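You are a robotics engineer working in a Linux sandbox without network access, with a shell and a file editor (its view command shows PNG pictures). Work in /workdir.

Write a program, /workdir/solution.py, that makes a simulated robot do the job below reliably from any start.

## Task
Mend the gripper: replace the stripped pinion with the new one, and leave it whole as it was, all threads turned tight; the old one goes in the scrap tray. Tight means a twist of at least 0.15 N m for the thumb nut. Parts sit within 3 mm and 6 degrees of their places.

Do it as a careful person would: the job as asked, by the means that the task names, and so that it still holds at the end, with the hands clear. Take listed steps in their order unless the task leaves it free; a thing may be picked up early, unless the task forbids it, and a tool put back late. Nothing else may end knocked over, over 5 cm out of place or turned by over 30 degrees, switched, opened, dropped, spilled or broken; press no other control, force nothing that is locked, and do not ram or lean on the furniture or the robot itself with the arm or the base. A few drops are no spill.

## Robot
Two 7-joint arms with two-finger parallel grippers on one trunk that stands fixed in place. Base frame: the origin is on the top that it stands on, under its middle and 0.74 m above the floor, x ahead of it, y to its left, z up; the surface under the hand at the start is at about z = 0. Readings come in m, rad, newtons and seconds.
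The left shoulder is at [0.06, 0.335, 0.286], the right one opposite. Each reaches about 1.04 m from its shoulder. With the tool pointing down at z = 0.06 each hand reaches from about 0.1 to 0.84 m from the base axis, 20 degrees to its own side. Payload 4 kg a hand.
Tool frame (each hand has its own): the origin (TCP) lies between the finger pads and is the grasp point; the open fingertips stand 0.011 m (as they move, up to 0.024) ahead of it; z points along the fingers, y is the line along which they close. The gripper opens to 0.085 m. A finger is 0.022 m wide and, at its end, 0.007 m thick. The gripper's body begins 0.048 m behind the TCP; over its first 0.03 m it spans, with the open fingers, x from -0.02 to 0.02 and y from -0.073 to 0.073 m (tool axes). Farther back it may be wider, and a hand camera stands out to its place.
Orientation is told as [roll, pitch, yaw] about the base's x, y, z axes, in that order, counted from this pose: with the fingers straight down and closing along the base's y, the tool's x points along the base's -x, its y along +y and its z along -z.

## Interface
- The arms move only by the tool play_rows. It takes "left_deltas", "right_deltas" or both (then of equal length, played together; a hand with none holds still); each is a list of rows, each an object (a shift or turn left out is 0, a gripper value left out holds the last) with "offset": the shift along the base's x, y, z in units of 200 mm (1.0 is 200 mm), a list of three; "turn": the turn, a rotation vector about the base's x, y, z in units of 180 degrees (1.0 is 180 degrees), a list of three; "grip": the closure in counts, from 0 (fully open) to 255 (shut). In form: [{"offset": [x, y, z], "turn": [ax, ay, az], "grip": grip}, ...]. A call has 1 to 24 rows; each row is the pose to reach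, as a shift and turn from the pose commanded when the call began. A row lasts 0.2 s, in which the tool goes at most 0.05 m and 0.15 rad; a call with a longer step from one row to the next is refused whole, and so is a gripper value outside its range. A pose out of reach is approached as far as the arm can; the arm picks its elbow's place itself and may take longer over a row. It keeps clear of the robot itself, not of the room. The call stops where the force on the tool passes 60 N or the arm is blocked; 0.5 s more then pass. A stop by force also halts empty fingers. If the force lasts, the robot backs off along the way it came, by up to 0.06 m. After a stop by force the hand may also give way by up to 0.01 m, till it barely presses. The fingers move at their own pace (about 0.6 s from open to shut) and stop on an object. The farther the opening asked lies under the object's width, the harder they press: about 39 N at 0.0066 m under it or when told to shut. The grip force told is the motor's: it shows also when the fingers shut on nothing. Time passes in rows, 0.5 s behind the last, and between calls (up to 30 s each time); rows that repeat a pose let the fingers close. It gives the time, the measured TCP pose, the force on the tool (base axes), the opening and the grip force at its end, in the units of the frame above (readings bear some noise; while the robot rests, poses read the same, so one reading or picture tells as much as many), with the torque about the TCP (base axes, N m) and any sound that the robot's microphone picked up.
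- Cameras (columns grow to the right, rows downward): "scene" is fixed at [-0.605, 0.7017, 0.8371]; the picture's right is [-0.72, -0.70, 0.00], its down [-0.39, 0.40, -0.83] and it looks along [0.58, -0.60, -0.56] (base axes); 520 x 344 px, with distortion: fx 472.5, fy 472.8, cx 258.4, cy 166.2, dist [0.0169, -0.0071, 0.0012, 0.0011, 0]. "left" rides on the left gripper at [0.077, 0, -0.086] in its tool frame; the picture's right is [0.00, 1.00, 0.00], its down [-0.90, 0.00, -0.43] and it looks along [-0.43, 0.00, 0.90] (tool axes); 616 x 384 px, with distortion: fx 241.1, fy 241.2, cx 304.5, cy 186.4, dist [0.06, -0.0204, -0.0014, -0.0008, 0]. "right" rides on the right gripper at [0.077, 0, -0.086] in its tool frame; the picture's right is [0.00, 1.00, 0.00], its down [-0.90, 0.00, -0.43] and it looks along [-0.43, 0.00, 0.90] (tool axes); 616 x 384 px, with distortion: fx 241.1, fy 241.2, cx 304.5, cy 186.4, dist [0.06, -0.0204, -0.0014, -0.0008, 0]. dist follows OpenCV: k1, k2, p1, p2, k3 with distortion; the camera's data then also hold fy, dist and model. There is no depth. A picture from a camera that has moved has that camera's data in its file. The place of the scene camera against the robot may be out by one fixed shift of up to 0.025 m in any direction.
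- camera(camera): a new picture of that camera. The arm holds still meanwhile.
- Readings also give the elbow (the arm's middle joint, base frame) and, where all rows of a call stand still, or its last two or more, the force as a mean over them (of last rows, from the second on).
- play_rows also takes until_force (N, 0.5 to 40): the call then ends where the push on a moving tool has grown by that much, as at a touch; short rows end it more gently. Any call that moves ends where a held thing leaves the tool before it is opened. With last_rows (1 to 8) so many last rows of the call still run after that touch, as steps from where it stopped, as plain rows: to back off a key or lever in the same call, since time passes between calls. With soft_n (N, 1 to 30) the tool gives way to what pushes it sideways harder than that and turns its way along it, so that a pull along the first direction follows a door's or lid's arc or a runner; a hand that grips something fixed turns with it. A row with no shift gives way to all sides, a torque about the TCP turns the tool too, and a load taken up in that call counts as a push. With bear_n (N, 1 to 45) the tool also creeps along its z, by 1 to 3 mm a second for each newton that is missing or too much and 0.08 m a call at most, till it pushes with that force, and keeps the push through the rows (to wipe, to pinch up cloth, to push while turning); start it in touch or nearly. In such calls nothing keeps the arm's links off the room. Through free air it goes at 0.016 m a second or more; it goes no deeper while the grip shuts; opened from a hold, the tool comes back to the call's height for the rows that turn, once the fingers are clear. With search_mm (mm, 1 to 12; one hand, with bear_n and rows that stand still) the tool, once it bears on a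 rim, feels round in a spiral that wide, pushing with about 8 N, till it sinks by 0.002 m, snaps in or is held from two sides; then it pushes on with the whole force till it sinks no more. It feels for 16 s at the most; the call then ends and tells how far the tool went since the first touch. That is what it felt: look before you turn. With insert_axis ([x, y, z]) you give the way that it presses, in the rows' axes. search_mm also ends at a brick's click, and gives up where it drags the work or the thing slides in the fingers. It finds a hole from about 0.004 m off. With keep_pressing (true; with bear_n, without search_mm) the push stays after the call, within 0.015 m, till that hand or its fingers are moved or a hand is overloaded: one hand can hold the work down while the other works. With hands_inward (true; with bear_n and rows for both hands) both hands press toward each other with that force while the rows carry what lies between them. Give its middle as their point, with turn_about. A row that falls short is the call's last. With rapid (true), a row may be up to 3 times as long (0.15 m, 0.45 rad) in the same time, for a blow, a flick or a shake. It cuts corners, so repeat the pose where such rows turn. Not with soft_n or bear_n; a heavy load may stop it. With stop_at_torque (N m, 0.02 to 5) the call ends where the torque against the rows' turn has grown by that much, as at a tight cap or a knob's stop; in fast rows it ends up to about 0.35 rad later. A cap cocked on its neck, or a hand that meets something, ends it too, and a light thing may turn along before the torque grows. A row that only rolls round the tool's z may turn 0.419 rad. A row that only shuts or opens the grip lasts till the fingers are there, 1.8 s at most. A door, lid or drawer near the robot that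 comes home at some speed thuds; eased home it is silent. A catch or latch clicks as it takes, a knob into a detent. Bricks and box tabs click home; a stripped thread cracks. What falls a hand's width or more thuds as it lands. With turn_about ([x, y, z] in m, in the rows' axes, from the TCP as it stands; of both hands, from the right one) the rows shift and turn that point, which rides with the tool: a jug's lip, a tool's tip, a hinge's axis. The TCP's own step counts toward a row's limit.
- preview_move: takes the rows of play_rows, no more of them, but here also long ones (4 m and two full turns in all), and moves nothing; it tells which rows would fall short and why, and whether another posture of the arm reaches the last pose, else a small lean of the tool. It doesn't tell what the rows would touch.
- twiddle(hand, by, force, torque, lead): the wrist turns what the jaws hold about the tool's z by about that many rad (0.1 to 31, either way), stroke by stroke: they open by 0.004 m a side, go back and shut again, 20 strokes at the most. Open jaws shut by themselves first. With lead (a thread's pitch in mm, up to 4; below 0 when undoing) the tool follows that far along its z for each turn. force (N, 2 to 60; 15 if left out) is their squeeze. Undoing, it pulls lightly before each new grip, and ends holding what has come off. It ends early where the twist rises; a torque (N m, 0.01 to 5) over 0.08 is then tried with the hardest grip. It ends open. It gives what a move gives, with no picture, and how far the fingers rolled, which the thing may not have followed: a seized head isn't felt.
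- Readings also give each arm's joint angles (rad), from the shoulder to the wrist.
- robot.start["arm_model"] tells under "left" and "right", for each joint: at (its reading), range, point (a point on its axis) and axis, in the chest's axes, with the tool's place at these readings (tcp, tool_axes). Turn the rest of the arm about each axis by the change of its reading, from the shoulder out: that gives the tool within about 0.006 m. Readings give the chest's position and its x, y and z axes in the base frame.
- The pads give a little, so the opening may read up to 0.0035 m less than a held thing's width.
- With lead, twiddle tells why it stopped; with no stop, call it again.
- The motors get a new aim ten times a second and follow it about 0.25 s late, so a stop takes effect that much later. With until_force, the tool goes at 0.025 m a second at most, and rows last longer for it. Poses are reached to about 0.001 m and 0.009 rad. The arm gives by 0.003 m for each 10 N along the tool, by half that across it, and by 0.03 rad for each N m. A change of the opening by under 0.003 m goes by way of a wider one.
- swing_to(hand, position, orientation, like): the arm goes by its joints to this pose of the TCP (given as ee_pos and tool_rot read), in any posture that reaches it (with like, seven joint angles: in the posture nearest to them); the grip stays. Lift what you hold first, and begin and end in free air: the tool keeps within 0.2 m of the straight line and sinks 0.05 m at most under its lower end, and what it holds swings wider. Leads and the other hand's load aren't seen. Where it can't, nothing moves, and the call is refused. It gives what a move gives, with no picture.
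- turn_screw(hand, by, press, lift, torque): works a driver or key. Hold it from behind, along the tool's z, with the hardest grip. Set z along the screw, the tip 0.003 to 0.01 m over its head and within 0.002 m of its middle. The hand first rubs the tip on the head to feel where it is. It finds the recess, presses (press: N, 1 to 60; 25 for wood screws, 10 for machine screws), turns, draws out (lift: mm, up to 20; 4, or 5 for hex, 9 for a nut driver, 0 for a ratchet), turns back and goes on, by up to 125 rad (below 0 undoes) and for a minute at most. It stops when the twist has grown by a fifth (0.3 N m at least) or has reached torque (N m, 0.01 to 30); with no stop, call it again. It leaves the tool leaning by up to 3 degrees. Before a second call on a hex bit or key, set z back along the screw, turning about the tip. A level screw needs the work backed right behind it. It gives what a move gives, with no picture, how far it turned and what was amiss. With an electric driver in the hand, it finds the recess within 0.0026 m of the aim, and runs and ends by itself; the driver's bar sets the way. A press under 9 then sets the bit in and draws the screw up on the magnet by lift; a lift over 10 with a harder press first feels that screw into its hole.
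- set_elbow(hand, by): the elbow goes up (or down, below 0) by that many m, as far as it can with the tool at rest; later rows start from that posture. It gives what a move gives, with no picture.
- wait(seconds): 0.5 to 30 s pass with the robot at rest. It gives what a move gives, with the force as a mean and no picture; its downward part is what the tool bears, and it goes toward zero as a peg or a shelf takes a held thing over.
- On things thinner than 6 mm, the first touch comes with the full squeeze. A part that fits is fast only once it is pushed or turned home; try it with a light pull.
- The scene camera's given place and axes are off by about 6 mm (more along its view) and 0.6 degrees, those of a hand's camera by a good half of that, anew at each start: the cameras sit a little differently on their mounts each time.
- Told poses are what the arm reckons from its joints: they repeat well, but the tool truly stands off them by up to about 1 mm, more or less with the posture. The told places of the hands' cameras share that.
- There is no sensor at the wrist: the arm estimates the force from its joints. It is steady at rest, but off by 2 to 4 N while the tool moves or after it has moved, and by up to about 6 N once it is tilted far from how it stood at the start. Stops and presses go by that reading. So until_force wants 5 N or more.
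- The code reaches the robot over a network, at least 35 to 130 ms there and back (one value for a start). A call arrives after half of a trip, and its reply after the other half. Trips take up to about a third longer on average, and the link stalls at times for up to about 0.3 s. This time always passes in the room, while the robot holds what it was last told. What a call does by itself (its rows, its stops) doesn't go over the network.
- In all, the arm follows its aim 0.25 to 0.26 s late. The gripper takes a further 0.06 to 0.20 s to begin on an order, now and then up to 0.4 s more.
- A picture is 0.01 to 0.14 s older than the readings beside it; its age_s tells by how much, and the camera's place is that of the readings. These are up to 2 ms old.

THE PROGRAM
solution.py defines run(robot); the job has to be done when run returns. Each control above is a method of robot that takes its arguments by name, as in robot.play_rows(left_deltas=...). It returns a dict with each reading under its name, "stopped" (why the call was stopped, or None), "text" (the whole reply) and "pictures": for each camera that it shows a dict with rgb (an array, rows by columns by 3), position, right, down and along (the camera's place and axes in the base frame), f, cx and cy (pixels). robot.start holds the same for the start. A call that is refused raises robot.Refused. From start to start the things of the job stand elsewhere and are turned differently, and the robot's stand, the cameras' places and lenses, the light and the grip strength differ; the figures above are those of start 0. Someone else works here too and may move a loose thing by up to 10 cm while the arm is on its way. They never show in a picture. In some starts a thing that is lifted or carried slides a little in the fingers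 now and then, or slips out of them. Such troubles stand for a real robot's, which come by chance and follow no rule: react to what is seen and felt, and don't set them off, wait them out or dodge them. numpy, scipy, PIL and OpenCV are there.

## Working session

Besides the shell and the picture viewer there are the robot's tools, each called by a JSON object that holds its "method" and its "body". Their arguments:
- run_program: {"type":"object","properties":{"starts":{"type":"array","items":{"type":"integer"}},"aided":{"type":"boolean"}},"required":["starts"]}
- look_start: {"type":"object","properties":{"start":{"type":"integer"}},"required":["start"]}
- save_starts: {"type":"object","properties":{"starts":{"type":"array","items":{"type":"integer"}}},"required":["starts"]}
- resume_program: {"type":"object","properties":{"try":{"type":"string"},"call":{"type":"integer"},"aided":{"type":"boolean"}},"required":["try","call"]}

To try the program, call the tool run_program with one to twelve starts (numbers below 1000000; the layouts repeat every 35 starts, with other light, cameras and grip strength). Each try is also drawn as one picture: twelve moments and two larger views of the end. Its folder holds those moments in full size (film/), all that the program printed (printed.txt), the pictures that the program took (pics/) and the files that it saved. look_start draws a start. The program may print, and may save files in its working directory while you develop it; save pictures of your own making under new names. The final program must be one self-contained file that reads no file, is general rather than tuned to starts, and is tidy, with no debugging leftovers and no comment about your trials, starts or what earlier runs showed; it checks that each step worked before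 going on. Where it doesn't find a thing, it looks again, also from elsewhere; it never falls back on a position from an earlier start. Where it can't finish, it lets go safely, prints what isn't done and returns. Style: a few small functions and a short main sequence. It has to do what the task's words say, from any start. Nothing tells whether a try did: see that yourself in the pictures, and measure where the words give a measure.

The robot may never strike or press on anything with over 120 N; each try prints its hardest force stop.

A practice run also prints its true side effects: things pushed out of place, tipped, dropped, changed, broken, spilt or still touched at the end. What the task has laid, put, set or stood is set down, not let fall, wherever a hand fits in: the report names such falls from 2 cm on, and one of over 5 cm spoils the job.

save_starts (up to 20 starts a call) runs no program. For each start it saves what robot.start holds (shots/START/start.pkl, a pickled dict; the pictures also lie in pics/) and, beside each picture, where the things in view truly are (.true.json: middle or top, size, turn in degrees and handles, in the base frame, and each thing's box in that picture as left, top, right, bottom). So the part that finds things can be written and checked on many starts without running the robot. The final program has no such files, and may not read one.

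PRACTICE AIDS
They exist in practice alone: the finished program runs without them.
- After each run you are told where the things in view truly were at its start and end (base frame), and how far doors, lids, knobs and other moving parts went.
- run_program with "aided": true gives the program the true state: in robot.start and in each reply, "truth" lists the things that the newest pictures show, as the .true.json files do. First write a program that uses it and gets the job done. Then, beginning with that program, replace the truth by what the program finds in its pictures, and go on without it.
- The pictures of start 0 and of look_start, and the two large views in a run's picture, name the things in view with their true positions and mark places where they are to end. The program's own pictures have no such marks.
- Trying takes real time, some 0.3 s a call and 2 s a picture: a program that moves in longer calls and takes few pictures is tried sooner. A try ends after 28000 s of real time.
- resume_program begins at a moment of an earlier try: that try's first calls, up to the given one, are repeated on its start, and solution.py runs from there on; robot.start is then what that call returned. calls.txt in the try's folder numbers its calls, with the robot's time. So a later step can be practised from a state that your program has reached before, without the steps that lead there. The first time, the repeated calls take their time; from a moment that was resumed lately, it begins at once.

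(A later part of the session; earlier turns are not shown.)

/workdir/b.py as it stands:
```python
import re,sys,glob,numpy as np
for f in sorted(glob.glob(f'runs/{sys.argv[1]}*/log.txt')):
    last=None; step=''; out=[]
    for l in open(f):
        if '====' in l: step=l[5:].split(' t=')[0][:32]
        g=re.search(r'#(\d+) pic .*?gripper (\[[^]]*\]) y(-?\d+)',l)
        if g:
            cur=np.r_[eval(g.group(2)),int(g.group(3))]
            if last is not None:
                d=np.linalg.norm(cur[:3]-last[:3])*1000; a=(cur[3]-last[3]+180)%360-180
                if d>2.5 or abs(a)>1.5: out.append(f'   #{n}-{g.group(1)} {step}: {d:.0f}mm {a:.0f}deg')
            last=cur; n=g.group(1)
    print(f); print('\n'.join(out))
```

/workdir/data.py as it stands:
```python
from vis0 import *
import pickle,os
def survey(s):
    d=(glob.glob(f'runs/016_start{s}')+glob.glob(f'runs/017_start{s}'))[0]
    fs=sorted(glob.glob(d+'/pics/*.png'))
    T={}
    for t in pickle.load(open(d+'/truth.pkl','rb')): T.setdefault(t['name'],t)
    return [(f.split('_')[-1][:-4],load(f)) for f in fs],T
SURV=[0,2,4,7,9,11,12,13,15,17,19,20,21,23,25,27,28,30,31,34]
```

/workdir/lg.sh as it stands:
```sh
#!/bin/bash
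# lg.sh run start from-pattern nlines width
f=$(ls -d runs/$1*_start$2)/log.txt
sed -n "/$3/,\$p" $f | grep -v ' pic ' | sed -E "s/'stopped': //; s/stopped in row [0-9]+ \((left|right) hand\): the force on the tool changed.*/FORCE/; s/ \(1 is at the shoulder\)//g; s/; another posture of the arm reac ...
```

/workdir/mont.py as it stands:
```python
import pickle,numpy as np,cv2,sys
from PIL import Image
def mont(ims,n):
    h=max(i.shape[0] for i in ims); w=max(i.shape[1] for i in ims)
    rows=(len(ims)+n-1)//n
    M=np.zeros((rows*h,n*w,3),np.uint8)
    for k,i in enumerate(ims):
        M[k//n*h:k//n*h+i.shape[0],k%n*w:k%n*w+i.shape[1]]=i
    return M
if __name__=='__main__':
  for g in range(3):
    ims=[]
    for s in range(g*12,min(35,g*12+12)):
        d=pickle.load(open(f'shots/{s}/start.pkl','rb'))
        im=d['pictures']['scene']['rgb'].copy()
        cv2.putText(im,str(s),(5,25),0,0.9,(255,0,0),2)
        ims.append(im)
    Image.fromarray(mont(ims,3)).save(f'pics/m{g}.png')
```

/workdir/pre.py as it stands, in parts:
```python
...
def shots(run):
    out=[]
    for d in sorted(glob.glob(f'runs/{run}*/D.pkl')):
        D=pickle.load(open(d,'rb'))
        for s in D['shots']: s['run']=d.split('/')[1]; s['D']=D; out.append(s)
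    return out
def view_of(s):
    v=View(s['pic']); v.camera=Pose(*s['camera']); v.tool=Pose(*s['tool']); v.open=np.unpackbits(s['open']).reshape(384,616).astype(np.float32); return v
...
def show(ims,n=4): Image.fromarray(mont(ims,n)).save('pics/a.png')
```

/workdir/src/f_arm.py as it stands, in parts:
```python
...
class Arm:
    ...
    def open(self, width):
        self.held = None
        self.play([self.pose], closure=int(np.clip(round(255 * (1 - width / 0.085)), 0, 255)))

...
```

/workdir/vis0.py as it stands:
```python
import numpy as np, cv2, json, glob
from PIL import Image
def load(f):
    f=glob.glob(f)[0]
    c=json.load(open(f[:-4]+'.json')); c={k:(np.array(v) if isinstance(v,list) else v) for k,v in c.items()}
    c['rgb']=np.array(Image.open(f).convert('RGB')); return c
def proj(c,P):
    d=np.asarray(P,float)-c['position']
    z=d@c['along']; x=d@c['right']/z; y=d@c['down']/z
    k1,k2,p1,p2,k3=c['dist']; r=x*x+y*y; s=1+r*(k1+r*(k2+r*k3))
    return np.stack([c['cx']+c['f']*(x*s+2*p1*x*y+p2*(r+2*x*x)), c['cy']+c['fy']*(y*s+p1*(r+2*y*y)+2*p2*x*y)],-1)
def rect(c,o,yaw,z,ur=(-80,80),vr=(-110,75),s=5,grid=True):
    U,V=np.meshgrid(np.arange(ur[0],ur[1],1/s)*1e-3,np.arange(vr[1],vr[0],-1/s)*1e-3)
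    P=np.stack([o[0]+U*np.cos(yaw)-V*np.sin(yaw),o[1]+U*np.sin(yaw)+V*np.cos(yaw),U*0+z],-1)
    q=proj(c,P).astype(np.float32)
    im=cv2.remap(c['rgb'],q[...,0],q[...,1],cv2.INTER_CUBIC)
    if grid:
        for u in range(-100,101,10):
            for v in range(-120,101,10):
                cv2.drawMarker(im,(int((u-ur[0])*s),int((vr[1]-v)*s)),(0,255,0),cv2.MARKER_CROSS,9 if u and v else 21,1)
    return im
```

```bash
cd /workdir && python3 w.py 024 | cut -c1-150 | head -170; python3 b.py 024
```

```text
runs/024_start12/log.txt
==== screw the first thumb nut tight t=6
    tw #290 p[0.2161, -0.0897, 0.0726] {'fingers rolled': 3.002, 'strokes': 4}
    tw #311 p[0.216, -0.0896, 0.0679] {'fingers rolled': 3.002, 'strokes': 3}
    tw #314 p[0.216, -0.0896, 0.0692]  {'fingers rolled': 0.541, 'strokes': 1}
    1.1 {0.33}      Mz [0.14, 0.23, -0.04] nut z 0.047 dnut 1.12 body 145 Fz 12.4 w 0.0237
    1.1 {0.33} STOP Mz [0.2, 0.09, 0.08] nut z 0.047 dnut 0.05 body 145 Fz 1.8 w 0.0237
    0.35 {0.22} STOP Mz [0.07, -0.19, 0.04] nut z 0.047 dnut -0.02 body 145 Fz -1.7 w 0.0231
    0.35 {0.22} STOP Mz [0.1, 0.06, -0.04] nut z 0.047 dnut 0.00 body 146 Fz 0.3 w 0.0231
    0.35 {0.22} STOP Mz [0.17, 0.01, 0.11] nut z 0.047 dnut 0.00 body 146 Fz 0.7 w 0.0231
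    0.35 {0.22} STOP Mz [0.13, -0.04, 0.14] nut z 0.047 dnut -0.02 body 147 Fz 0.4 w 0.0231
==== screw the second thumb nut tight t=
    tw #420 p[0.1717, -0.0604, 0.0694]  {'fingers rolled': 0.541, 'strokes': 1}
    1.1 {0.33}      Mz [0.12, 0.02, -0.07] nut z 0.047 dnut 1.13 body 146 Fz 10.5 w 0.0237
    1.1 {0.33}      Mz [0.22, 0.22, 0.1] nut z 0.047 dnut 0.56 body 146 Fz 9.6 w 0.0231
    0.35 {0.22} STOP Mz [-0.06, 0.04, 0.11] nut z 0.047 dnut -0.02 body 147 Fz -1.0 w 0.0231
    0.35 {0.22} STOP Mz [-0.02, 0.02, 0.04] nut z 0.047 dnut -0.02 body 148 Fz -0.4 w 0.0231
    0.35 {0.22} STOP Mz [0.12, -0.06, -0.02] nut z 0.047 dnut 0.02 body 147 Fz -0.8 w 0.0231
    0.35 {0.22} STOP Mz [0.08, 0.03, 0.07] nut z 0.047 dnut -0.02 body 148 Fz -0.1 w 0.0231
runs/024_start17/log.txt
==== screw the first thumb nut tight t=7
    tw #305 p[0.2304, 0.1387, 0.0738]  {'fingers rolled': 3.002, 'strokes': 3}
    tw #338 p[0.23, 0.1389, 0.0694] {'fingers rolled': 0.541, 'strokes': 1}
    1.1 {0.33}      Mz [-0.08, 0.08, -0.12] nut z 0.047 dnut 1.10 body 88 Fz 12.2 w 0.0235
    1.1 {0.33} STOP Mz [-0.06, -0.08, -0.1] nut z 0.047 dnut 0.70 body 88 Fz 1.7 w 0.0235
    0.35 {0.22} STOP Mz [-0.12, 0.04, -0.04] nut z 0.047 dnut 0.00 body 88 Fz 2.2 w 0.0231
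    0.35 {0.22} STOP Mz [-0.11, -0.27, -0.06] nut z 0.047 dnut 0.00 body 88 Fz 3.3 w 0.0231
    0.35 {0.22} STOP Mz [-0.01, -0.16, -0.07] nut z 0.047 dnut -0.02 body 89 Fz 3.1 w 0.0231
    0.35 {0.22} STOP Mz [-0.05, -0.1, 0.0] nut z 0.047 dnut 0.00 body 90 Fz 2.4 w 0.0231
==== screw the second thumb nut tight t=
    tw #408 p[0.2293, 0.1929, 0.0745]  {'fingers rolled': 3.002, 'strokes': 4}
    tw #420 p[0.2292, 0.193, 0.0733]  {'fingers rolled': 3.002, 'strokes': 3}
    tw #435 p[0.2302, 0.193, 0.0707]  {'fingers rolled': 3.002, 'strokes': 4}
    tw #438 p[0.2295, 0.1933, 0.0705]  {'fingers rolled': 3.002, 'strokes': 4}
    tw #444 p[0.2296, 0.1934, 0.0696] {'fingers rolled': 0.541, 'strokes': 1}
    1.1 {0.33}      Mz [-0.15, -0.07, -0.05] nut z 0.047 dnut 1.10 body 90 Fz 11.8 w 0.0239
    1.1 {0.33} STOP Mz [-0.17, -0.04, -0.12] nut z 0.047 dnut 0.61 body 90 Fz 2.8 w 0.0235
    0.35 {0.22} STOP Mz [-0.14, -0.22, -0.01] nut z 0.047 dnut 0.00 body 91 Fz 1.8 w 0.0231
    0.35 {0.22} STOP Mz [0.06, -0.23, -0.1] nut z 0.047 dnut 0.02 body 91 Fz 3.8 w 0.0231
    0.35 {0.22} STOP Mz [-0.09, -0.34, -0.09] nut z 0.047 dnut 0.00 body 91 Fz 1.2 w 0.0231
    0.35 {0.22} STOP Mz [-0.05, -0.23, -0.14] nut z 0.047 dnut 0.00 body 91 Fz 2.2 w 0.0231
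runs/024_start2/log.txt
==== screw the first thumb nut tight t=6
    tw #281 p[0.3082, 0.4599, 0.073] {'fingers rolled': 3.002, 'strokes': 3}
    tw #308 p[0.3068, 0.4605, 0.0695]  {'fingers rolled': 0.541, 'strokes': 1}
    1.1 {0.33}      Mz [-0.37, -0.08, -0.19] nut z 0.047 dnut 1.15 body -179 Fz 13.4 w 0.0236
    1.1 {0.33} STOP Mz [-0.18, -0.1, -0.16] nut z 0.047 dnut 0.35 body -179 Fz 2.1 w 0.0232
    0.35 {0.22} STOP Mz [-0.05, -0.27, -0.18] nut z 0.047 dnut 0.10 body -179 Fz 0.9 w 0.0232
    0.35 {0.22} STOP Mz [-0.01, -0.13, -0.03] nut z 0.047 dnut 0.07 body -179 Fz 0.3 w 0.0232
    0.35 {0.22} STOP Mz [-0.04, -0.15, 0.03] nut z 0.047 dnut 0.00 body -178 Fz 0.1 w 0.0232
    0.35 {0.22} STOP Mz [-0.32, -0.2, -0.13] nut z 0.047 dnut 0.05 body -178 Fz -2.2 w 0.0232
==== screw the second thumb nut tight t=
    tw #402 p[0.2499, 0.4599, 0.071] {'fingers rolled': 3.002, 'strokes': 3}
    tw #414 p[0.2518, 0.4581, 0.07]  {'fingers rolled': 0.541, 'strokes': 1}
    1.1 {0.33}      Mz [-0.02, -0.03, -0.03] nut z 0.047 dnut 1.13 body -179 Fz 11.6 w 0.0232
    1.1 {0.33} STOP Mz [-0.1, -0.04, 0.03] nut z 0.047 dnut 0.51 body -179 Fz 0.5 w 0.0232
    0.35 {0.22} STOP Mz [0.01, -0.21, -0.2] nut z 0.047 dnut 0.00 body -178 Fz -0.1 w 0.0232
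    0.35 {0.22} STOP Mz [0.01, -0.23, -0.01] nut z 0.047 dnut 0.00 body -178 Fz -0.1 w 0.0232
    0.35 {0.22} STOP Mz [-0.03, -0.04, 0.01] nut z 0.047 dnut 0.00 body -178 Fz 1.4 w 0.0232
    0.35 {0.22} STOP Mz [0.0, -0.01, 0.1] nut z 0.047 dnut 0.00 body -177 Fz 0.4 w 0.0232
runs/024_start20/log.txt
==== screw the first thumb nut tight t=7
    tw #340 p[0.1132, -0.1362, 0.0691] {'fingers rolled': 3.002, 'strokes': 4}
    tw #343 p[0.1141, -0.1369, 0.0694] {'fingers rolled': 3.002, 'strokes': 4}
    1.1 {0.33}      Mz [-0.04, 0.18, 0.13] nut z 0.047 dnut 1.10 body -55 Fz 12.9 w 0.0239
    1.1 {0.33} STOP Mz [0.09, -0.02, 0.01] nut z 0.047 dnut 0.47 body -55 Fz -0.1 w 0.0236
    0.35 {0.22} STOP Mz [0.15, -0.04, 0.02] nut z 0.047 dnut 0.03 body -55 Fz 1.1 w 0.0232
    0.35 {0.22} STOP Mz [0.09, -0.02, 0.01] nut z 0.047 dnut -0.02 body -55 Fz 0.4 w 0.0232
    0.35 {0.22} STOP Mz [0.11, 0.06, 0.19] nut z 0.047 dnut 0.00 body -54 Fz 1.5 w 0.0232
    0.35 {0.22} STOP Mz [0.11, 0.02, 0.11] nut z 0.047 dnut 0.00 body -53 Fz 1.7 w 0.0232
==== screw the second thumb nut tight t=
    1.1 {0.33}      Mz [0.22, 0.07, 0.07] nut z 0.047 dnut 0.98 body -53 Fz 11.3 w 0.0232
    1.1 {0.33} STOP Mz [0.07, 0.09, 0.07] nut z 0.047 dnut 0.73 body -53 Fz 0.3 w 0.0232
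    0.35 {0.22} STOP Mz [0.21, 0.34, 0.18] nut z 0.047 dnut 0.00 body -53 Fz -0.4 w 0.0236
    0.35 {0.22}      Mz [0.22, -0.07, 0.01] nut z 0.047 dnut 0.00 body -53 Fz 10.6 w 0.0236
    1.1 {0.33} STOP Mz [0.11, 0.13, 0.1] nut z 0.047 dnut 0.05 body -53 Fz 0.5 w 0.0232
    0.35 {0.22} STOP Mz [0.14, 0.14, 0.17] nut z 0.047 dnut 0.00 body -53 Fz -0.4 w 0.0232
    0.35 {0.22}      Mz [0.23, 0.14, 0.07] nut z 0.047 dnut 0.02 body -53 Fz 9.6 w 0.0236
    1.1 {0.33} STOP Mz [-0.04, -0.06, 0.11] nut z 0.047 dnut -0.02 body -52 Fz -0.3 w 0.0232
    0.35 {0.22} STOP Mz [0.11, 0.04, 0.05] nut z 0.047 dnut 0.02 body -52 Fz -0.3 w 0.0236
    0.35 {0.22} STOP Mz [0.13, 0.02, 0.09] nut z 0.047 dnut 0.00 body -52 Fz 1.7 w 0.0232
    0.35 {0.22} STOP Mz [0.19, 0.17, 0.14] nut z 0.047 dnut 0.00 body -52 Fz 0.2 w 0.0236
    0.35 {0.22} STOP Mz [0.11, 0.01, 0.11] nut z 0.047 dnut 0.00 body -52 Fz 1.1 w 0.0232
runs/024_start23/log.txt
runs/024_start30/log.txt
runs/024_start4/log.txt
==== screw the first thumb nut tight t=6
    tw #266 p[0.1407, -0.0522, 0.073] {'fingers rolled': 3.002, 'strokes': 4}
    tw #278 p[0.1393, -0.0521, 0.0709] {'fingers rolled': 3.002, 'strokes': 3}
    tw #284 p[0.1397, -0.0519, 0.0695] {'fingers rolled': 3.002, 'strokes': 4}
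    tw #290 p[0.1406, -0.052, 0.0693]  {'fingers rolled': 0.541, 'strokes': 1}
    1.1 {0.33}      Mz [0.14, 0.1, 0.01] nut z 0.047 dnut 1.10 body -15 Fz 12.9 w 0.0239
    1.1 {0.33}      Mz [0.22, 0.46, 0.26] nut z 0.047 dnut 0.66 body -15 Fz 10.6 w 0.0232
    0.35 {0.22} STOP Mz [0.1, 0.08, 0.15] nut z 0.047 dnut -0.05 body -13 Fz 1.4 w 0.0236
    0.35 {0.22} STOP Mz [0.2, 0.16, 0.23] nut z 0.047 dnut -0.02 body -12 Fz 0.9 w 0.0232
    0.35 {0.22} STOP Mz [0.17, 0.0, 0.14] nut z 0.047 dnut -0.03 body -10 Fz -0.4 w 0.0232
    0.35 {0.22} STOP Mz [0.27, -0.01, 0.13] nut z 0.047 dnut -0.03 body -9 Fz -0.2 w 0.0232
==== screw the second thumb nut tight t=
    tw #369 p[0.1929, -0.0592, 0.0725]  {'stopped': 'the twist at the wrist rose to the torque asked for', 'fingers rolled': 0.925, 'strokes': 2}
    tw #381 p[0.1912, -0.0595, 0.0715]  {'stopped': 'the twist at the wrist rose to the torque asked for', 'fingers rolled': 0.873, 'strokes': 2}
    tw #387 p[0.1926, -0.0594, 0.0701] {'fingers rolled': 3.002, 'strokes': 4}
    tw #396 p[0.1931, -0.0591, 0.0691] {'fingers rolled': 3.002, 'strokes': 4}
    tw #399 p[0.1932, -0.0593, 0.0686] {'fingers rolled': 1.745, 'strokes': 3}
    1.1 {0.33}      Mz [0.11, 0.08, 0.01] nut z 0.047 dnut 1.10 body -9 Fz 12.0 w 0.0239
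    1.1 {0.33} STOP Mz [0.06, 0.01, 0.03] nut z 0.047 dnut 0.44 body -8 Fz 2.1 w 0.0239
    0.35 {0.22} STOP Mz [0.2, -0.01, 0.08] nut z 0.047 dnut 0.05 body -8 Fz 0.6 w 0.0236
    0.35 {0.22} STOP Mz [0.23, -0.16, 0.0] nut z 0.047 dnut 0.10 body -8 Fz -1.1 w 0.0232
    0.35 {0.22} STOP Mz [0.29, 0.07, 0.14] nut z 0.047 dnut 0.02 body -8 Fz -0.6 w 0.0232
    0.35 {0.22} STOP Mz [0.02, -0.09, 0.02] nut z 0.047 dnut -0.02 body -7 Fz 1.1 w 0.0232
runs/024_start7/log.txt
==== screw the first thumb nut tight t=7
    tw #268 p[0.1627, 0.124, 0.0753] {'stopped': 'the twist at the wrist rose to the torque asked for', 'fingers rolled': 0.157, 'strokes': 2}
    tw #274 p[0.1615, 0.1233, 0.0738]  {'fingers rolled': 3.002, 'strokes': 3}
    tw #289 p[0.163, 0.1232, 0.0726] 'fingers rolled': 3.002, 'strokes': 4}
    tw #295 p[0.1631, 0.1234, 0.071]  {'fingers rolled': 3.002, 'strokes': 3}
    tw #301 p[0.1623, 0.1233, 0.0701]  {'fingers rolled': 3.002, 'strokes': 4}
    tw #307 p[0.1629, 0.1234, 0.0693] {'fingers rolled': 0.384, 'strokes': 1}
    1.1 {0.33}      Mz [-0.09, -0.08, -0.13] nut z 0.047 dnut 1.10 body 77 Fz 11.3 w 0.024
    1.1 {0.33} STOP Mz [-0.02, -0.2, -0.03] nut z 0.047 dnut 0.58 body 77 Fz 1.1 w 0.024
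    0.35 {0.22} STOP Mz [0.0, -0.18, -0.04] nut z 0.047 dnut 0.00 body 78 Fz 2.1 w 0.0232
    0.35 {0.22} STOP Mz [-0.09, -0.05, 0.0] nut z 0.047 dnut 0.00 body 79 Fz 1.4 w 0.0232
    0.35 {0.22} STOP Mz [0.03, -0.17, -0.06] nut z 0.047 dnut 0.00 body 80 Fz 1.6 w 0.0232
    0.35 {0.22} STOP Mz [-0.01, -0.19, 0.02] nut z 0.047 dnut 0.00 body 81 Fz 2.7 w 0.0232
==== screw the second thumb nut tight t=
    tw #383 p[0.1721, 0.1773, 0.0736]  {'fingers rolled': 3.002, 'strokes': 4}
    tw #413 p[0.1718, 0.1777, 0.0699] {'fingers rolled': 0.541, 'strokes': 1}
    1.1 {0.33}      Mz [-0.11, -0.04, -0.09] nut z 0.047 dnut 1.12 body 81 Fz 13.3 w 0.024
    1.1 {0.33} STOP Mz [0.07, -0.21, -0.18] nut z 0.047 dnut 0.54 body 81 Fz 2.2 w 0.0235
    0.35 {0.22} STOP Mz [-0.01, -0.2, -0.08] nut z 0.047 dnut -0.02 body 81 Fz 0.9 w 0.0232
    0.35 {0.22} STOP Mz [-0.03, -0.12, -0.02] nut z 0.047 dnut 0.00 body 81 Fz 1.9 w 0.0232
    0.35 {0.22} STOP Mz [-0.09, -0.2, -0.07] nut z 0.047 dnut 0.00 body 82 Fz 1.6 w 0.0232
    0.35 {0.22} STOP Mz [-0.07, -0.15, -0.09] nut z 0.047 dnut 0.00 body 82 Fz 2.6 w 0.0232
runs/024_start12/log.txt
   #276-318 screw the first thumb nut tight: 1mm -3deg
runs/024_start17/log.txt

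runs/024_start2/log.txt

runs/024_start20/log.txt

runs/024_start23/log.txt
   #25-82 take off the second thumb nut: 1mm 2deg
   #86-143 take off the cover: 1mm 2deg
runs/024_start30/log.txt

runs/024_start4/log.txt
   #86-143 take off the cover: 0mm 2deg
   #313-320 screw the first thumb nut tight: 1mm 2deg
   #327-334 screw the first thumb nut tight: 1mm 2deg
runs/024_start7/log.txt
```

```bash
cd /workdir && ./lg.sh 024 30 'second thumb' 60 260
```

```text
==== take off the second thumb nut t=32.8 cpu=12 fitter=right
  #81 t322.4 r  p[.0621,.1243,.1154] r[.0,.0,-1.288] w.0352 F[-1.3,2.6,.4] Mz-.17 q7 .175 
     spot gripper [.0521 .1569 .    ] -> [.0526 .1567 .    ] 106.7
  #83 t323.4 r  p[.0617,.1248,.1152] r[.002,-.002,-1.288] w.0352 F[-1.1,1.9,.6] Mz-.14 q7 .171 
  #85 t328.8 r  p[.0466,.1762,.1042] r[-.003,.002,2.208] w.0352 F[.4,1.2,.2] Mz-.03 q7 -2.164 
  #86 t329.9 r  p[.0451,.1825,.0991] r[-.003,.002,1.862] w.0352 F[-.5,1.3,1.6] Mz.03 q7 -2.515 
  #88 t331.9 r {'until_force': 6} p[.0447,.1825,.0695] r[-.003,.002,1.861] w.0352 F[-.3,1.5,.9] Mz-.16 q7 -2.543 
  #89 t334.6 r  p[.0453,.1826,.0692] r[.005,.002,-1.913] w.0352 F[.2,-1.3,.1] Mz-.06 q7 -.819 {'right hand out of reach,approached as far as the arm can': "row 8 (row 8: the arm would meet the robot's body; short by .0 m and .367 rad)"}
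  #90 t34.0 r  p[.044,.1832,.0698] r[-.005,-.002,1.334] w.0352 F[-.4,1.2,-.9] Mz-.04 q7 -3.061 
  #91 t341.1 r  p[.045,.1834,.07] r[-.008,-.002,1.334] w.024 F[1.4,1.2,-.9] Mz-.12 q7 -3.065 
  #92 t346.3 r {'bear_n': 12} p[.0447,.1833,.0701] r[-.003,-.005,2.428] w.024 F[.7,-2.6,1.6] Mz-.16 q7 -2.171 
  #93 t347.9 r  p[.0447,.1833,.07] r[-.003,-.005,2.43] w.0358 F[-.1,1.8,-.1] Mz-.05 q7 -2.171 
  #94 t348.6 r  p[.0446,.1828,.0744] r[-.003,-.005,2.43] w.0358 F[-.1,1.7,-.2] Mz-.08 q7 -2.173 
     wrench -1.1 {}
  #95 t35.9 r  p[.0448,.1832,.074] r[-.005,.002,-1.943] w.0358 F[-1.1,.4,-.5] Mz-.02 q7 -.834 {'right hand out of reach,approached as far as the arm can': "row 6 (row 6: the arm would meet the robot's body; short by .0 m and .227 rad)"}
  #96 t351.6 r  p[.0446,.1832,.0741] r[-.005,.002,-1.944] w.0358 F[-.8,.5,-1.0] Mz-.07 q7 -.836 {'right hand out of reach,approached as far as the arm can': "row 1 (row 1: the arm would meet the robot's body; short by .001 m and .122 rad)"}
==== SETBACK the right arm was stopped: right hand out of reach,approached as far as the arm can t=351.6 cpu=13 fitter=right
  #97 t352.6 r  p[.0446,.1832,.0741] r[-.005,.002,-1.946] w.0442 F[-.8,.6,-1.0] Mz-.09 q7 -.836 
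  #98 t353.3 r  p[.0446,.1831,.0751] r[-.005,.002,-1.946] w.0442 F[-.1,.8,-1.3] Mz-.1 q7 -.836 {'right hand out of reach,approached as far as the arm can': 'row 1 (row 1: the arm would meet the other arm; short by .017 m and .0 rad)'}
==== SETBACK the right arm was stopped: right hand out of reach,approached as far as the arm can t=353.3 cpu=13 fitter=right
  #99 t354.3 r  p[.0446,.1831,.0751] r[-.005,.002,-1.946] w.0528 F[-.1,.8,-1.3] Mz-.09 q7 -.836 
  #100 t355.0 r  p[.0446,.1831,.0751] r[-.005,.002,-1.946] w.0528 F[-.1,.8,-1.3] Mz-.15 q7 -.836 {'right hand out of reach,approached as far as the arm can': 'row 1 (row 1: the arm would meet the other arm; short by .017 m and .0 rad)'}
==== SETBACK the right arm was stopped: right hand out of reach,approached as far as the arm can t=355.0 cpu=13 fitter=right
  #101 t356.0 r  p[.0446,.1831,.0751] r[-.005,.002,-1.946] w.0608 F[-.2,1.0,-1.4] Mz-.11 q7 -.836 
  #102 t356.7 r  p[.0446,.1831,.0751] r[-.005,.002,-1.946] w.0608 F[-.2,1.0,-1.4] Mz-.13 q7 -.836 {'right hand out of reach,approached as far as the arm can': 'row 1 (row 1: the arm would meet the other arm; short by .017 m and .0 rad)'}
==== SETBACK the right arm was stopped: right hand out of reach,approached as far as the arm can t=356.7 cpu=13 fitter=right
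  #103 t357.7 r  p[.0446,.1831,.0751] r[-.005,.002,-1.946] w.0688 F[-.4,.9,-1.2] Mz-.11 q7 -.836 
  #104 t358.4 r  p[.0446,.1831,.0751] r[-.005,.002,-1.946] w.0688 F[-.4,.8,-1.2] Mz-.08 q7 -.836 {'right hand out of reach,approached as far as the arm can': 'row 1 (row 1: the arm would meet the other arm; short by .017 m and .0 rad)'}
==== SETBACK the right arm was stopped: right hand out of reach,approached as far as the arm can t=358.4 cpu=13 fitter=right
  #105 t359.4 r  p[.0446,.1831,.0751] r[-.005,.002,-1.946] w.0768 F[-.4,.8,-1.1] Mz-.08 q7 -.836 
  #106 t36.1 r  p[.0446,.1831,.0751] r[-.005,.002,-1.946] w.0768 F[-.4,.7,-1.2] Mz-.12 q7 -.836 {'right hand out of reach,approached as far as the arm can': 'row 1 (row 1: the arm would meet the other arm; short by .017 m and .0 rad)'}
==== SETBACK the right arm was stopped: right hand out of reach,approached as far as the arm can t=36.1 cpu=13 fitter=right
  #107 t361.1 r  p[.0446,.1831,.0751] r[-.005,.002,-1.946] w.0848 F[-.2,.9,-1.1] Mz-.07 q7 -.836 
  #108 t361.9 r  p[.0447,.1831,.0751] r[-.005,.002,-1.946] w.0848 F[-.2,.8,-1.1] Mz-.05 q7 -.836 {'right hand out of reach,approached as far as the arm can': 'row 1 (row 1: the arm would meet the other arm; short by .017 m and .0 rad)'}
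==== SETBACK the right arm was stopped: right hand out of reach,approached as far as the arm can t=361.9 cpu=13 fitter=right
end 361.9 cpu 12.702412685
```

```bash
cd /workdir && ./lg.sh 024 23 'old pinion in' 24 220; for s in 17 20; do grep -B14 -A6 'SETBACK' runs/024_start$s/log.txt | cut -c1-330; done
```

```text
==== put the old pinion in the scrap tray t=517.1 cpu=13 fitter=left
  #159 t518.4 l  p[.2442,-.1404,.115] r[-.003,-.003,1.637] w.0576 F[1.3,3.1,.5] Mz-.02 q7 -.326 
     spot gripper [ .2466 -.1729  .    ] -> [ .2466 -.1735  .    ] 93.4
  #161 t519.7 l  p[.2443,-.1403,.1146] r[.0,-.002,1.637] w.0276 F[1.2,3.3,.6] Mz.06 q7 -.325 
  #163 t52.5 l  p[.2463,-.1729,.0949] r[.002,-.005,1.628] w.0276 F[1.8,2.1,.5] Mz.23 q7 -.3 
  #165 t521.4 l  p[.2468,-.1738,.0855] r[.0,.0,1.628] w.0276 F[3.0,1.8,2.2] Mz.11 q7 -.309 
  #166 t523.1 l {'until_force': 6} p[.247,-.1733,.0555] r[.0,.0,1.628] w.0276 F[1.5,.5,1.3] Mz.12 q7 -.339 
  #167 t524.1 l  p[.2468,-.1733,.0556] r[.0,.0,1.628] w.018 F[1.0,.2,.9] Mz.16 q7 -.339 
  #168 t526.0 l  p[.2467,-.1736,.0956] r[.0,.0,1.628] w.0 F[.1,1.9,-1.0] Mz-.01 q7 -.302 
==== SETBACK the old pinion slipped out of the fingers t=526.0 cpu=14 fitter=left
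  #169 t526.9 l  p[.2465,-.1736,.0956] r[.0,.0,1.628] w.008 F[.2,2.2,-.9] Mz-.03 q7 -.302 
  #170 t527.7 l  p[.2466,-.1729,.1097] r[-.002,.0,1.628] w.008 F[.9,1.5,1.5] Mz-.03 q7 -.29 
  #172 t529.0 l  p[.2467,-.1727,.2005] r[.003,.004,1.924] w.008 F[.8,.3,.1] Mz-.07 q7 -.48 
  #175 t531.1 l  p[.2463,-.1736,.3304] r[.003,.002,1.922] w.008 F[.4,1.0,1.5] Mz.11 q7 -.377 
  #177 t532.5 l  p[.2463,-.1734,.3703] r[.003,.003,1.922] w.008 F[1.5,1.7,.2] Mz.08 q7 -.337 
  #178 t535.8 swing l  p[.1964,.1635,.4204] r[.0,.0,2.237] w.008 F[1.0,-1.2,-.2] Mz.02 q7 .028 
  #181 t539.4 swing l  p[.2968,.3229,.4209] r[.002,-.004,3.068] w.008 F[-.5,-.2,.8] Mz.06 q7 .044 
  #182 t542.2 swing l  p[.2447,.5155,.4214] r[.0,-.004,-2.377] w.008 F[.9,.9,.5] Mz.05 q7 .019 
  #183 t545.0 swing l  p[.0514,.6147,.4201] r[.004,-.002,-1.541] w.008 F[.7,1.0,.4] Mz.15 q7 -.002 
  #184 t547.8 swing r  p[.2489,-.5177,.4213] r[-.005,.004,2.372] w.0852 F[-.5,.3,-.1] Mz-.05 q7 .017 
  #185 t55.5 swing r  p[.3006,-.3188,.4211] r[-.003,-.004,-3.075] w.0852 F[.5,1.1,-.1] Mz-.22 q7 .023 
  #186 t553.3 swing r  p[.1965,-.1627,.42] r[.005,.0,-2.241] w.0852 F[.4,1.4,-.4] Mz-.17 q7 .01 
  #189 t557.0 swing r  p[.2971,-.322,.4215] r[.002,.0,-3.075] w.0852 F[-.5,2.5,-.3] Mz-.14 q7 .03 
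  #190 t559.7 swing r  p[.2453,-.5159,.4211] r[.004,-.004,2.375] w.0852 F[.0,1.1,.4] Mz-.04 q7 .012 
==== put the cover back t=718.0 cpu=28 fitter=right
  #247 t718.8 play_ r  p[0.2297, 0.1326, 0.1149] r[0.005, 0.002, -1.606] w0.0275 F[0.7, 2.2, 3.7] Mz-0.11 q7 -0.052 
  #248 pic right gripper [0.226, 0.166, 0.025] y88 short ra[0.287, 0.183, 0.025] y88 long rac[0.266, 0.146, 0.025] y89 new pini[0.232, 0.166, 0.032] y148 window c[0.078, 0.14, 0.005] y148 thumb nu[0.22, 0.046, 0.007] y150 thumb nu[0.252, 0.3, 0.007] y154 stripped[0.138, -0.16, 0.016] y90 scrap tr[0.136, -0.158, 0.015] y110
     spot gripper [0.231  0.1655 0.    ] -> [0.2314 0.1652 0.    ] 88.3
  #249 t720.4 play_ r  p[0.2294, 0.1322, 0.1147] r[0.005, -0.002, -1.606] w0.0615 F[0.8, 2.0, 3.4] Mz-0.09 q7 -0.052 
  #251 t722.8 play_ r  p[0.076, 0.1393, 0.1026] r[-0.002, -0.005, -0.555] w0.0615 F[0.1, 1.1, 2.0] Mz-0.07 q7 0.492 
  #252 pic right gripper [0.226, 0.166, 0.025] y88 short ra[0.287, 0.183, 0.025] y88 long rac[0.266, 0.146, 0.025] y89 new pini[0.232, 0.166, 0.032] y148 window c[0.078, 0.14, 0.005] y148 thumb nu[0.22, 0.046, 0.007] y150 thumb nu[0.252, 0.3, 0.007] y154 stripped[0.138, -0.16, 0.016] y90 scrap tr[0.136, -0.158, 0.015] y110
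     spot cover [0.076 0.14  0.   ] -> [0.0762 0.1396 0.    ] 148.1
  #253 t724.0 play_ r  p[0.0761, 0.1392, 0.0681] r[-0.003, -0.004, -0.556] w0.0615 F[0.3, 0.4, 2.3] Mz-0.18 q7 0.456 
  #254 pic right gripper [0.226, 0.166, 0.025] y88 short ra[0.287, 0.183, 0.025] y88 long rac[0.266, 0.146, 0.025] y89 new pini[0.232, 0.166, 0.032] y148 window c[0.077, 0.142, 0.005] y148 thumb nu[0.22, 0.046, 0.007] y150 thumb nu[0.252, 0.3, 0.007] y154 stripped[0.138, -0.16, 0.016] y90 scrap tr[0.136, -0.158, 0.015] y110
     spot cover [0.0762 0.1396 0.    ] -> [0.0773 0.1392 0.    ] 148.2
  #255 t725.2 play_ r  p[0.0772, 0.1396, 0.0528] r[-0.003, -0.004, -0.556] w0.0615 F[1.9, 1.5, 3.4] Mz-0.03 q7 0.44 
  #256 t727.0 play_ r {'until_force': 6} p[0.0769, 0.139, 0.0228] r[-0.003, -0.004, -0.556] w0.0615 F[1.6, 0.5, 2.8] Mz-0.02 q7 0.393 
  #257 t728.3 play_ r  p[0.0777, 0.1396, 0.0237] r[0.0, 0.005, -0.557] w0.0 F[1.6, 2.5, 5.7] Mz-0.15 q7 0.396 
==== SETBACK the fingers missed the cover t=728.3 cpu=30 fitter=right
  #258 t729.3 play_ r  p[0.0778, 0.1394, 0.024] r[0.002, 0.004, -0.557] w0.0076 F[2.2, 1.8, 6.2] Mz-0.03 q7 0.393 
  #259 t730.4 play_ r  p[0.0778, 0.1393, 0.0833] r[0.002, 0.005, -0.557] w0.008 F[0.7, 0.6, 1.8] Mz-0.13 q7 0.468 
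  #261 t732.9 play_ r  p[0.2311, 0.1322, 0.1146] r[0.0, 0.0, -1.597] w0.008 F[0.2, 1.5, 1.7] Mz-0.07 q7 -0.03 
  #262 pic right gripper [0.226, 0.166, 0.025] y88 short ra[0.287, 0.183, 0.025] y88 long rac[0.266, 0.146, 0.025] y89 new pini[0.232, 0.166, 0.032] y148 window c[0.044, 0.201, 0.005] y147 thumb nu[0.22, 0.046, 0.007] y150 thumb nu[0.252, 0.3, 0.007] y154 stripped[0.138, -0.16, 0.016] y90 scrap tr[0.136, -0.158, 0.015] y110
     spot gripper [0.2314 0.1652 0.    ] -> [0.2316 0.1653 0.    ] 88.4
  #263 t734.4 play_ r  p[0.2309, 0.1321, 0.1152] r[0.0, -0.002, -1.597] w0.0624 F[0.2, 1.9, 1.6] Mz-0.14 q7 -0.03 
==== put the cover back t=706.4 cpu=26 fitter=left
  #255 t707.2 play_ l  p[0.1103, -0.1314, 0.1155] r[0.002, 0.0, 2.19] w0.0279 F[0.7, -0.9, 0.4] Mz0.07 q7 -0.822 
  #256 pic left gripper [0.134, -0.155, 0.025] y-54 short ra[0.096, -0.206, 0.025] y-54 long rac[0.089, -0.164, 0.025] y-54 new pini[0.129, -0.158, 0.032] y-176 window c[-0.035, -0.227, 0.005] y-174 thumb nu[0.171, -0.052, 0.007] y-16 thumb nu[0.189, -0.26, 0.007] y157 stripped[0.018, 0.15, 0.016] y-43 scrap tr[0.018, 0.148, 0.0
     spot gripper [ 0.1291 -0.1588  0.    ] -> [ 0.129  -0.1593  0.    ] -54.5
  #257 t709.2 play_ l  p[0.1105, -0.1316, 0.1151] r[0.001, -0.005, 2.19] w0.0619 F[0.4, -0.9, 0.1] Mz0.08 q7 -0.819 
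  #259 t713.2 play_ l  p[-0.0354, -0.2281, 0.1032] r[0.003, 0.0, 0.087] w0.0619 F[1.2, -0.7, -0.3] Mz0.08 q7 0.785 
  #260 pic left gripper [0.134, -0.155, 0.025] y-54 short ra[0.096, -0.206, 0.025] y-54 long rac[0.089, -0.164, 0.025] y-54 new pini[0.129, -0.158, 0.032] y-176 window c[-0.035, -0.227, 0.005] y-174 thumb nu[0.171, -0.052, 0.007] y-16 thumb nu[0.189, -0.26, 0.007] y157 stripped[0.018, 0.15, 0.016] y-43 scrap tr[0.018, 0.148, 0.0
     spot cover [-0.036 -0.228  0.   ] -> [-0.0359 -0.2281  0.    ] -174.5
  #261 t714.5 play_ l  p[-0.037, -0.228, 0.0678] r[-0.001, 0.0, 0.1] w0.0619 F[1.6, -0.2, -0.8] Mz0.25 q7 0.745 
  #262 pic left gripper [0.134, -0.155, 0.025] y-54 short ra[0.096, -0.206, 0.025] y-54 long rac[0.089, -0.164, 0.025] y-54 new pini[0.129, -0.158, 0.032] y-176 window c[-0.035, -0.224, 0.005] y-174 thumb nu[0.171, -0.052, 0.007] y-16 thumb nu[0.189, -0.26, 0.007] y157 stripped[0.018, 0.15, 0.016] y-43 scrap tr[0.018, 0.148, 0.0
     spot cover [-0.0359 -0.2281  0.    ] -> [-0.0349 -0.2271  0.    ] -174.5
  #263 t715.7 play_ l  p[-0.0351, -0.2279, 0.0529] r[-0.004, 0.0, 0.098] w0.0619 F[2.0, -0.2, -0.3] Mz0.23 q7 0.738 
  #264 t717.6 play_ l {'until_force': 6} p[-0.035, -0.2265, 0.0231] r[-0.002, 0.0, 0.09] w0.0619 F[-0.3, 1.1, 0.6] Mz0.28 q7 0.717 
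  #265 t719.2 play_ l  p[-0.0353, -0.2272, 0.0247] r[-0.003, 0.0, 0.09] w0.0 F[-1.0, 0.3, 3.4] Mz0.18 q7 0.719 
==== SETBACK the fingers missed the cover t=719.2 cpu=27 fitter=left
  #266 t720.7 play_ l  p[-0.0346, -0.2264, 0.025] r[-0.002, 0.0, 0.09] w0.008 F[-0.8, 0.7, 4.1] Mz0.2 q7 0.719 
  #267 t721.9 play_ l  p[-0.0349, -0.2271, 0.0832] r[-0.003, 0.002, 0.09] w0.008 F[0.8, -1.3, 0.6] Mz0.12 q7 0.763 
  #269 t725.9 play_ l  p[0.1101, -0.132, 0.1152] r[0.003, -0.002, 2.197] w0.008 F[-0.2, -2.6, 1.4] Mz0.05 q7 -0.831 
  #270 pic left gripper [0.134, -0.155, 0.025] y-54 short ra[0.096, -0.206, 0.025] y-54 long rac[0.089, -0.164, 0.025] y-54 new pini[0.129, -0.158, 0.032] y-176 window c[-0.021, -0.147, 0.005] y-174 thumb nu[0.171, -0.052, 0.007] y-16 thumb nu[0.189, -0.26, 0.007] y157 stripped[0.018, 0.15, 0.016] y-43 scrap tr[0.018, 0.148, 0.0
     spot gripper [ 0.129  -0.1593  0.    ] -> [ 0.1291 -0.1595  0.    ] -54.7
  #271 t727.6 play_ l  p[0.1104, -0.1323, 0.1143] r[0.002, -0.003, 2.194] w0.0623 F[-0.4, -2.2, 1.4] Mz0.04 q7 -0.829 
```

```bash
cd /workdir && for f in $(grep -l 'slipped' runs/*/log.txt); do echo "## $f"; grep -B4 -m2 'slipped' $f | grep -v ' pic ' | sed -E 's/ r\[.*\] w/ w/; s/F\[.*//' | cut -c1-120; done 2>/dev/null | head -90; grep -h 'in hand' runs/024*/log.txt
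```

```text
## runs/024_start23/log.txt
  #165 t521.4 play_ l  p[0.2468, -0.1738, 0.0855] w0.0276 
  #166 t523.1 play_ l {'until_force': 6} p[0.247, -0.1733, 0.0555] w0.0276 
  #167 t524.1 play_ l  p[0.2468, -0.1733, 0.0556] w0.018 
  #168 t526.0 play_ l  p[0.2467, -0.1736, 0.0956] w0.0 
==== SETBACK the old pinion slipped out of the fingers t=526.0 cpu=14 fitter=left
     in hand [-0.2  0.2 -0. ] 0.77
     in hand [-0.9  0.2  0. ] 0.75
     in hand [ 0.6 -0.   0. ] 0.58
     in hand [-0.3  0.  -0. ] 0.68
     in hand [-0.4 -0.1  0. ] 0.60
     in hand [ 0.7 -0.4  0. ] 0.70
     in hand [-0.4  0.2  0. ] 0.77
     in hand [-0.5  0.2  0. ] 0.78
     in hand [ 0.1  0.  -0. ] 0.72
     in hand [ 0.   0.2 -0. ] 0.72
     in hand [-0.1 -0.2  0. ] 0.75
     in hand [-0.3  0.  -0. ] 0.77
```

```bash
cd /workdir && grep -l -i -E 'slip|dropped|lost' runs/*/printed.txt | head -30; grep -h -i -E 'slip|dropped|lost' runs/*/printed.txt | sort | uniq -c | sort -rn | head -20; ls runs | sed 's/_start/ /' | awk '{a[$1]=a[$1]" "$2} END{for(k in a) print k, a[k]}' | sort; ls runs/024_start23; sed -n 165,170p runs/024_start23/calls.txt | cut -c1-400
```

```text
runs/019_start0/printed.txt
runs/021_start23/printed.txt
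runs/021_start4/printed.txt
runs/024_start23/printed.txt
      2 not done: take off the cover - the cover slipped out of the fingers
      1 not done: take off the first thumb nut - the first thumb nut slipped out of the fingers
      1 Setback: the old pinion slipped out of the fingers
002  1
004  3
005  3
006  3
007  3
008  3
009  3
010  3
011  3
012  3
013  3
014  12 30 7 9
015  111 146 32 33 40 41 5 6 67 68 75 76
016  0 11 12 17 2 21 23 25 27 28 7 9
017  13 15 19 20 30 31 34 4
018  0 10 14 16 29 8
019  0 23 3 7
020  3
021  1 12 13 17 2 20 23 3 30 4 7 9
022  7
023  12 17 2 20 23 30 4 7
024  12 17 2 20 23 30 4 7
D.pkl
calls.txt
film
film.png
log.txt
pics
printed.txt
solution.py
165 521.4 s play_rows
166 523.1 s play_rows
167 524.1 s play_rows
168 526.0 s play_rows
169 526.9 s play_rows
170 527.7 s play_rows
```

```bash
cd /workdir && for r in 019_start0 021_start23 021_start4; do echo "## $r"; cat runs/$r/printed.txt | tail -2 | cut -c1-200; tail -n 9 runs/$r/log.txt | sed -E 's/ r\[[^]]*\] w/ w/; s/F\[.*//' | cut -c1-150; done; cat runs/023_start23/printed.txt; python3 - <<'E'
import pickle
D=pickle.load(open('/workdir/shots/3/start.pkl','rb'))
print(D.keys())
E
```

```text
## 019_start0
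not done: take off the first thumb nut - the first thumb nut slipped out of the fingers
t 252.2 cpu 13
  #25 t248.8 play_ l  p[0.1935, -0.0342, 0.0891] w0.0232 
  preview short ["row 1 (row 1: the arm would meet the robot's body; short by 0.067 m and 1.047 rad; another posture of the arm reaches the last pose)
  preview short ["row 1, 2 (row 1: the arm would meet the robot's body; short by 0.018 m and 0.279 rad; another posture of the arm reaches the last po
  preview short ["row 1, 2 (row 1: the arm would meet the robot's body; short by 0.042 m and 2.443 rad; another posture of the arm reaches the last po
  preview short ["row 1, 2 (row 1: the arm would meet the robot's body; short by 0.03 m and 0.436 rad; another posture of the arm reaches the last pos
  preview short ["row 1, 2 (row 1: the arm would meet the robot's body; short by 0.047 m and 2.409 rad; another posture of the arm reaches the last po
  preview short ["row 2 (row 2: the arm would meet the robot's body; short by 0.049 m and 0.681 rad; another posture of the arm reaches the last pose)
  #32 t252.2 play_ l  p[0.1932, -0.0341, 0.3699] w0.0 
end 252.2 cpu 12.549987159
## 021_start23
not done: take off the cover - the cover slipped out of the fingers
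t 502.8 cpu 12
  #124 t492.0 play_ l  p[0.2469, -0.1415, 0.1149] w0.0516 
  #125 t493.1 play_ l  p[0.2469, -0.1766, 0.0837] w0.0516 
  #126 t494.8 play_ l {'until_force': 6} p[0.2463, -0.1769, 0.0542] w0.0516 
  #127 t496.2 play_ l  p[0.2464, -0.1773, 0.055] w0.0456 
  #128 t497.8 play_ l  p[0.2467, -0.1767, 0.0834] w0.0456 
  #130 t500.2 play_ l  p[0.3219, -0.0741, 0.0836] w0.0048 
  #131 t502.8 wait r {'seconds': 2} p[0.052, -0.6149, 0.42] w0.0852 
  #132 pic left gripper [0.24, -0.179, 0.025] y98 short ra[0.298, -0.151, 0.025] y97 long rac[0.284, -0.191, 0.025] y98 new pini[0.171, -0.317, 0.012]
end 502.8 cpu 11.882847403
## 021_start4
not done: take off the cover - the cover slipped out of the fingers
t 499.5 cpu 15
  #121 t486.3 play_ l  p[0.1362, -0.0518, 0.1151] w0.0521 
  #122 t487.3 play_ l  p[0.1674, -0.0601, 0.0836] w0.0521 
  #123 t489.2 play_ l {'until_force': 6} p[0.1669, -0.0602, 0.0551] w0.0521 
  #124 t490.9 play_ l  p[0.1672, -0.0608, 0.0562] w0.0456 
  #125 t492.6 play_ l  p[0.167, -0.0606, 0.0828] w0.0456 
  #127 t496.9 play_ l  p[0.0519, -0.1138, 0.0826] w0.0 
  #128 t499.5 wait r {'seconds': 2} p[0.0518, -0.6152, 0.42] w0.0851 
  #129 pic left gripper [0.169, -0.054, 0.025] y-16 short ra[0.171, -0.117, 0.025] y-16 long rac[0.139, -0.089, 0.025] y-16 new pini[0.064, -0.229, 0.
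end 499.5 cpu 14.797213804
The gripper is mended.
t 1230.0 cpu 29
dict_keys(['stopped', 'text', 'time', 'left_ee_pos', 'left_tool_rot', 'left_contact_force', 'left_moment', 'left_gripper_width', 'left_grip_force', 'left_joint angles', 'left_elbow', 'right_ee_pos', 'right_tool_rot', 'right_contact_force', 'right_moment', 'right_gripper_width', 'right_grip_force', 'right_joint angles', 'right_elbow', 'chest position', 'chest axes', 'pictures', 'arm_model'])
```

```bash
cd /workdir && cat > t.py <<'E'
from pre import *
S=[s for s in shots('024_start2') if s['run']=='024_start2']
ims=[]
for s in S:
    if s.get('spot') and s['spot'][0]=='gripper':
        v=view_of(s); 
        ims.append(cv2.resize(s['pic']['rgb'][20:330,150:460],None,fx=1.6,fy=1.6,interpolation=cv2.INTER_CUBIC))
print(len(ims)); show([ims[i] for i in (0,2,3,4,5,7)],3)
E
python3 t.py
```

```text
11
```

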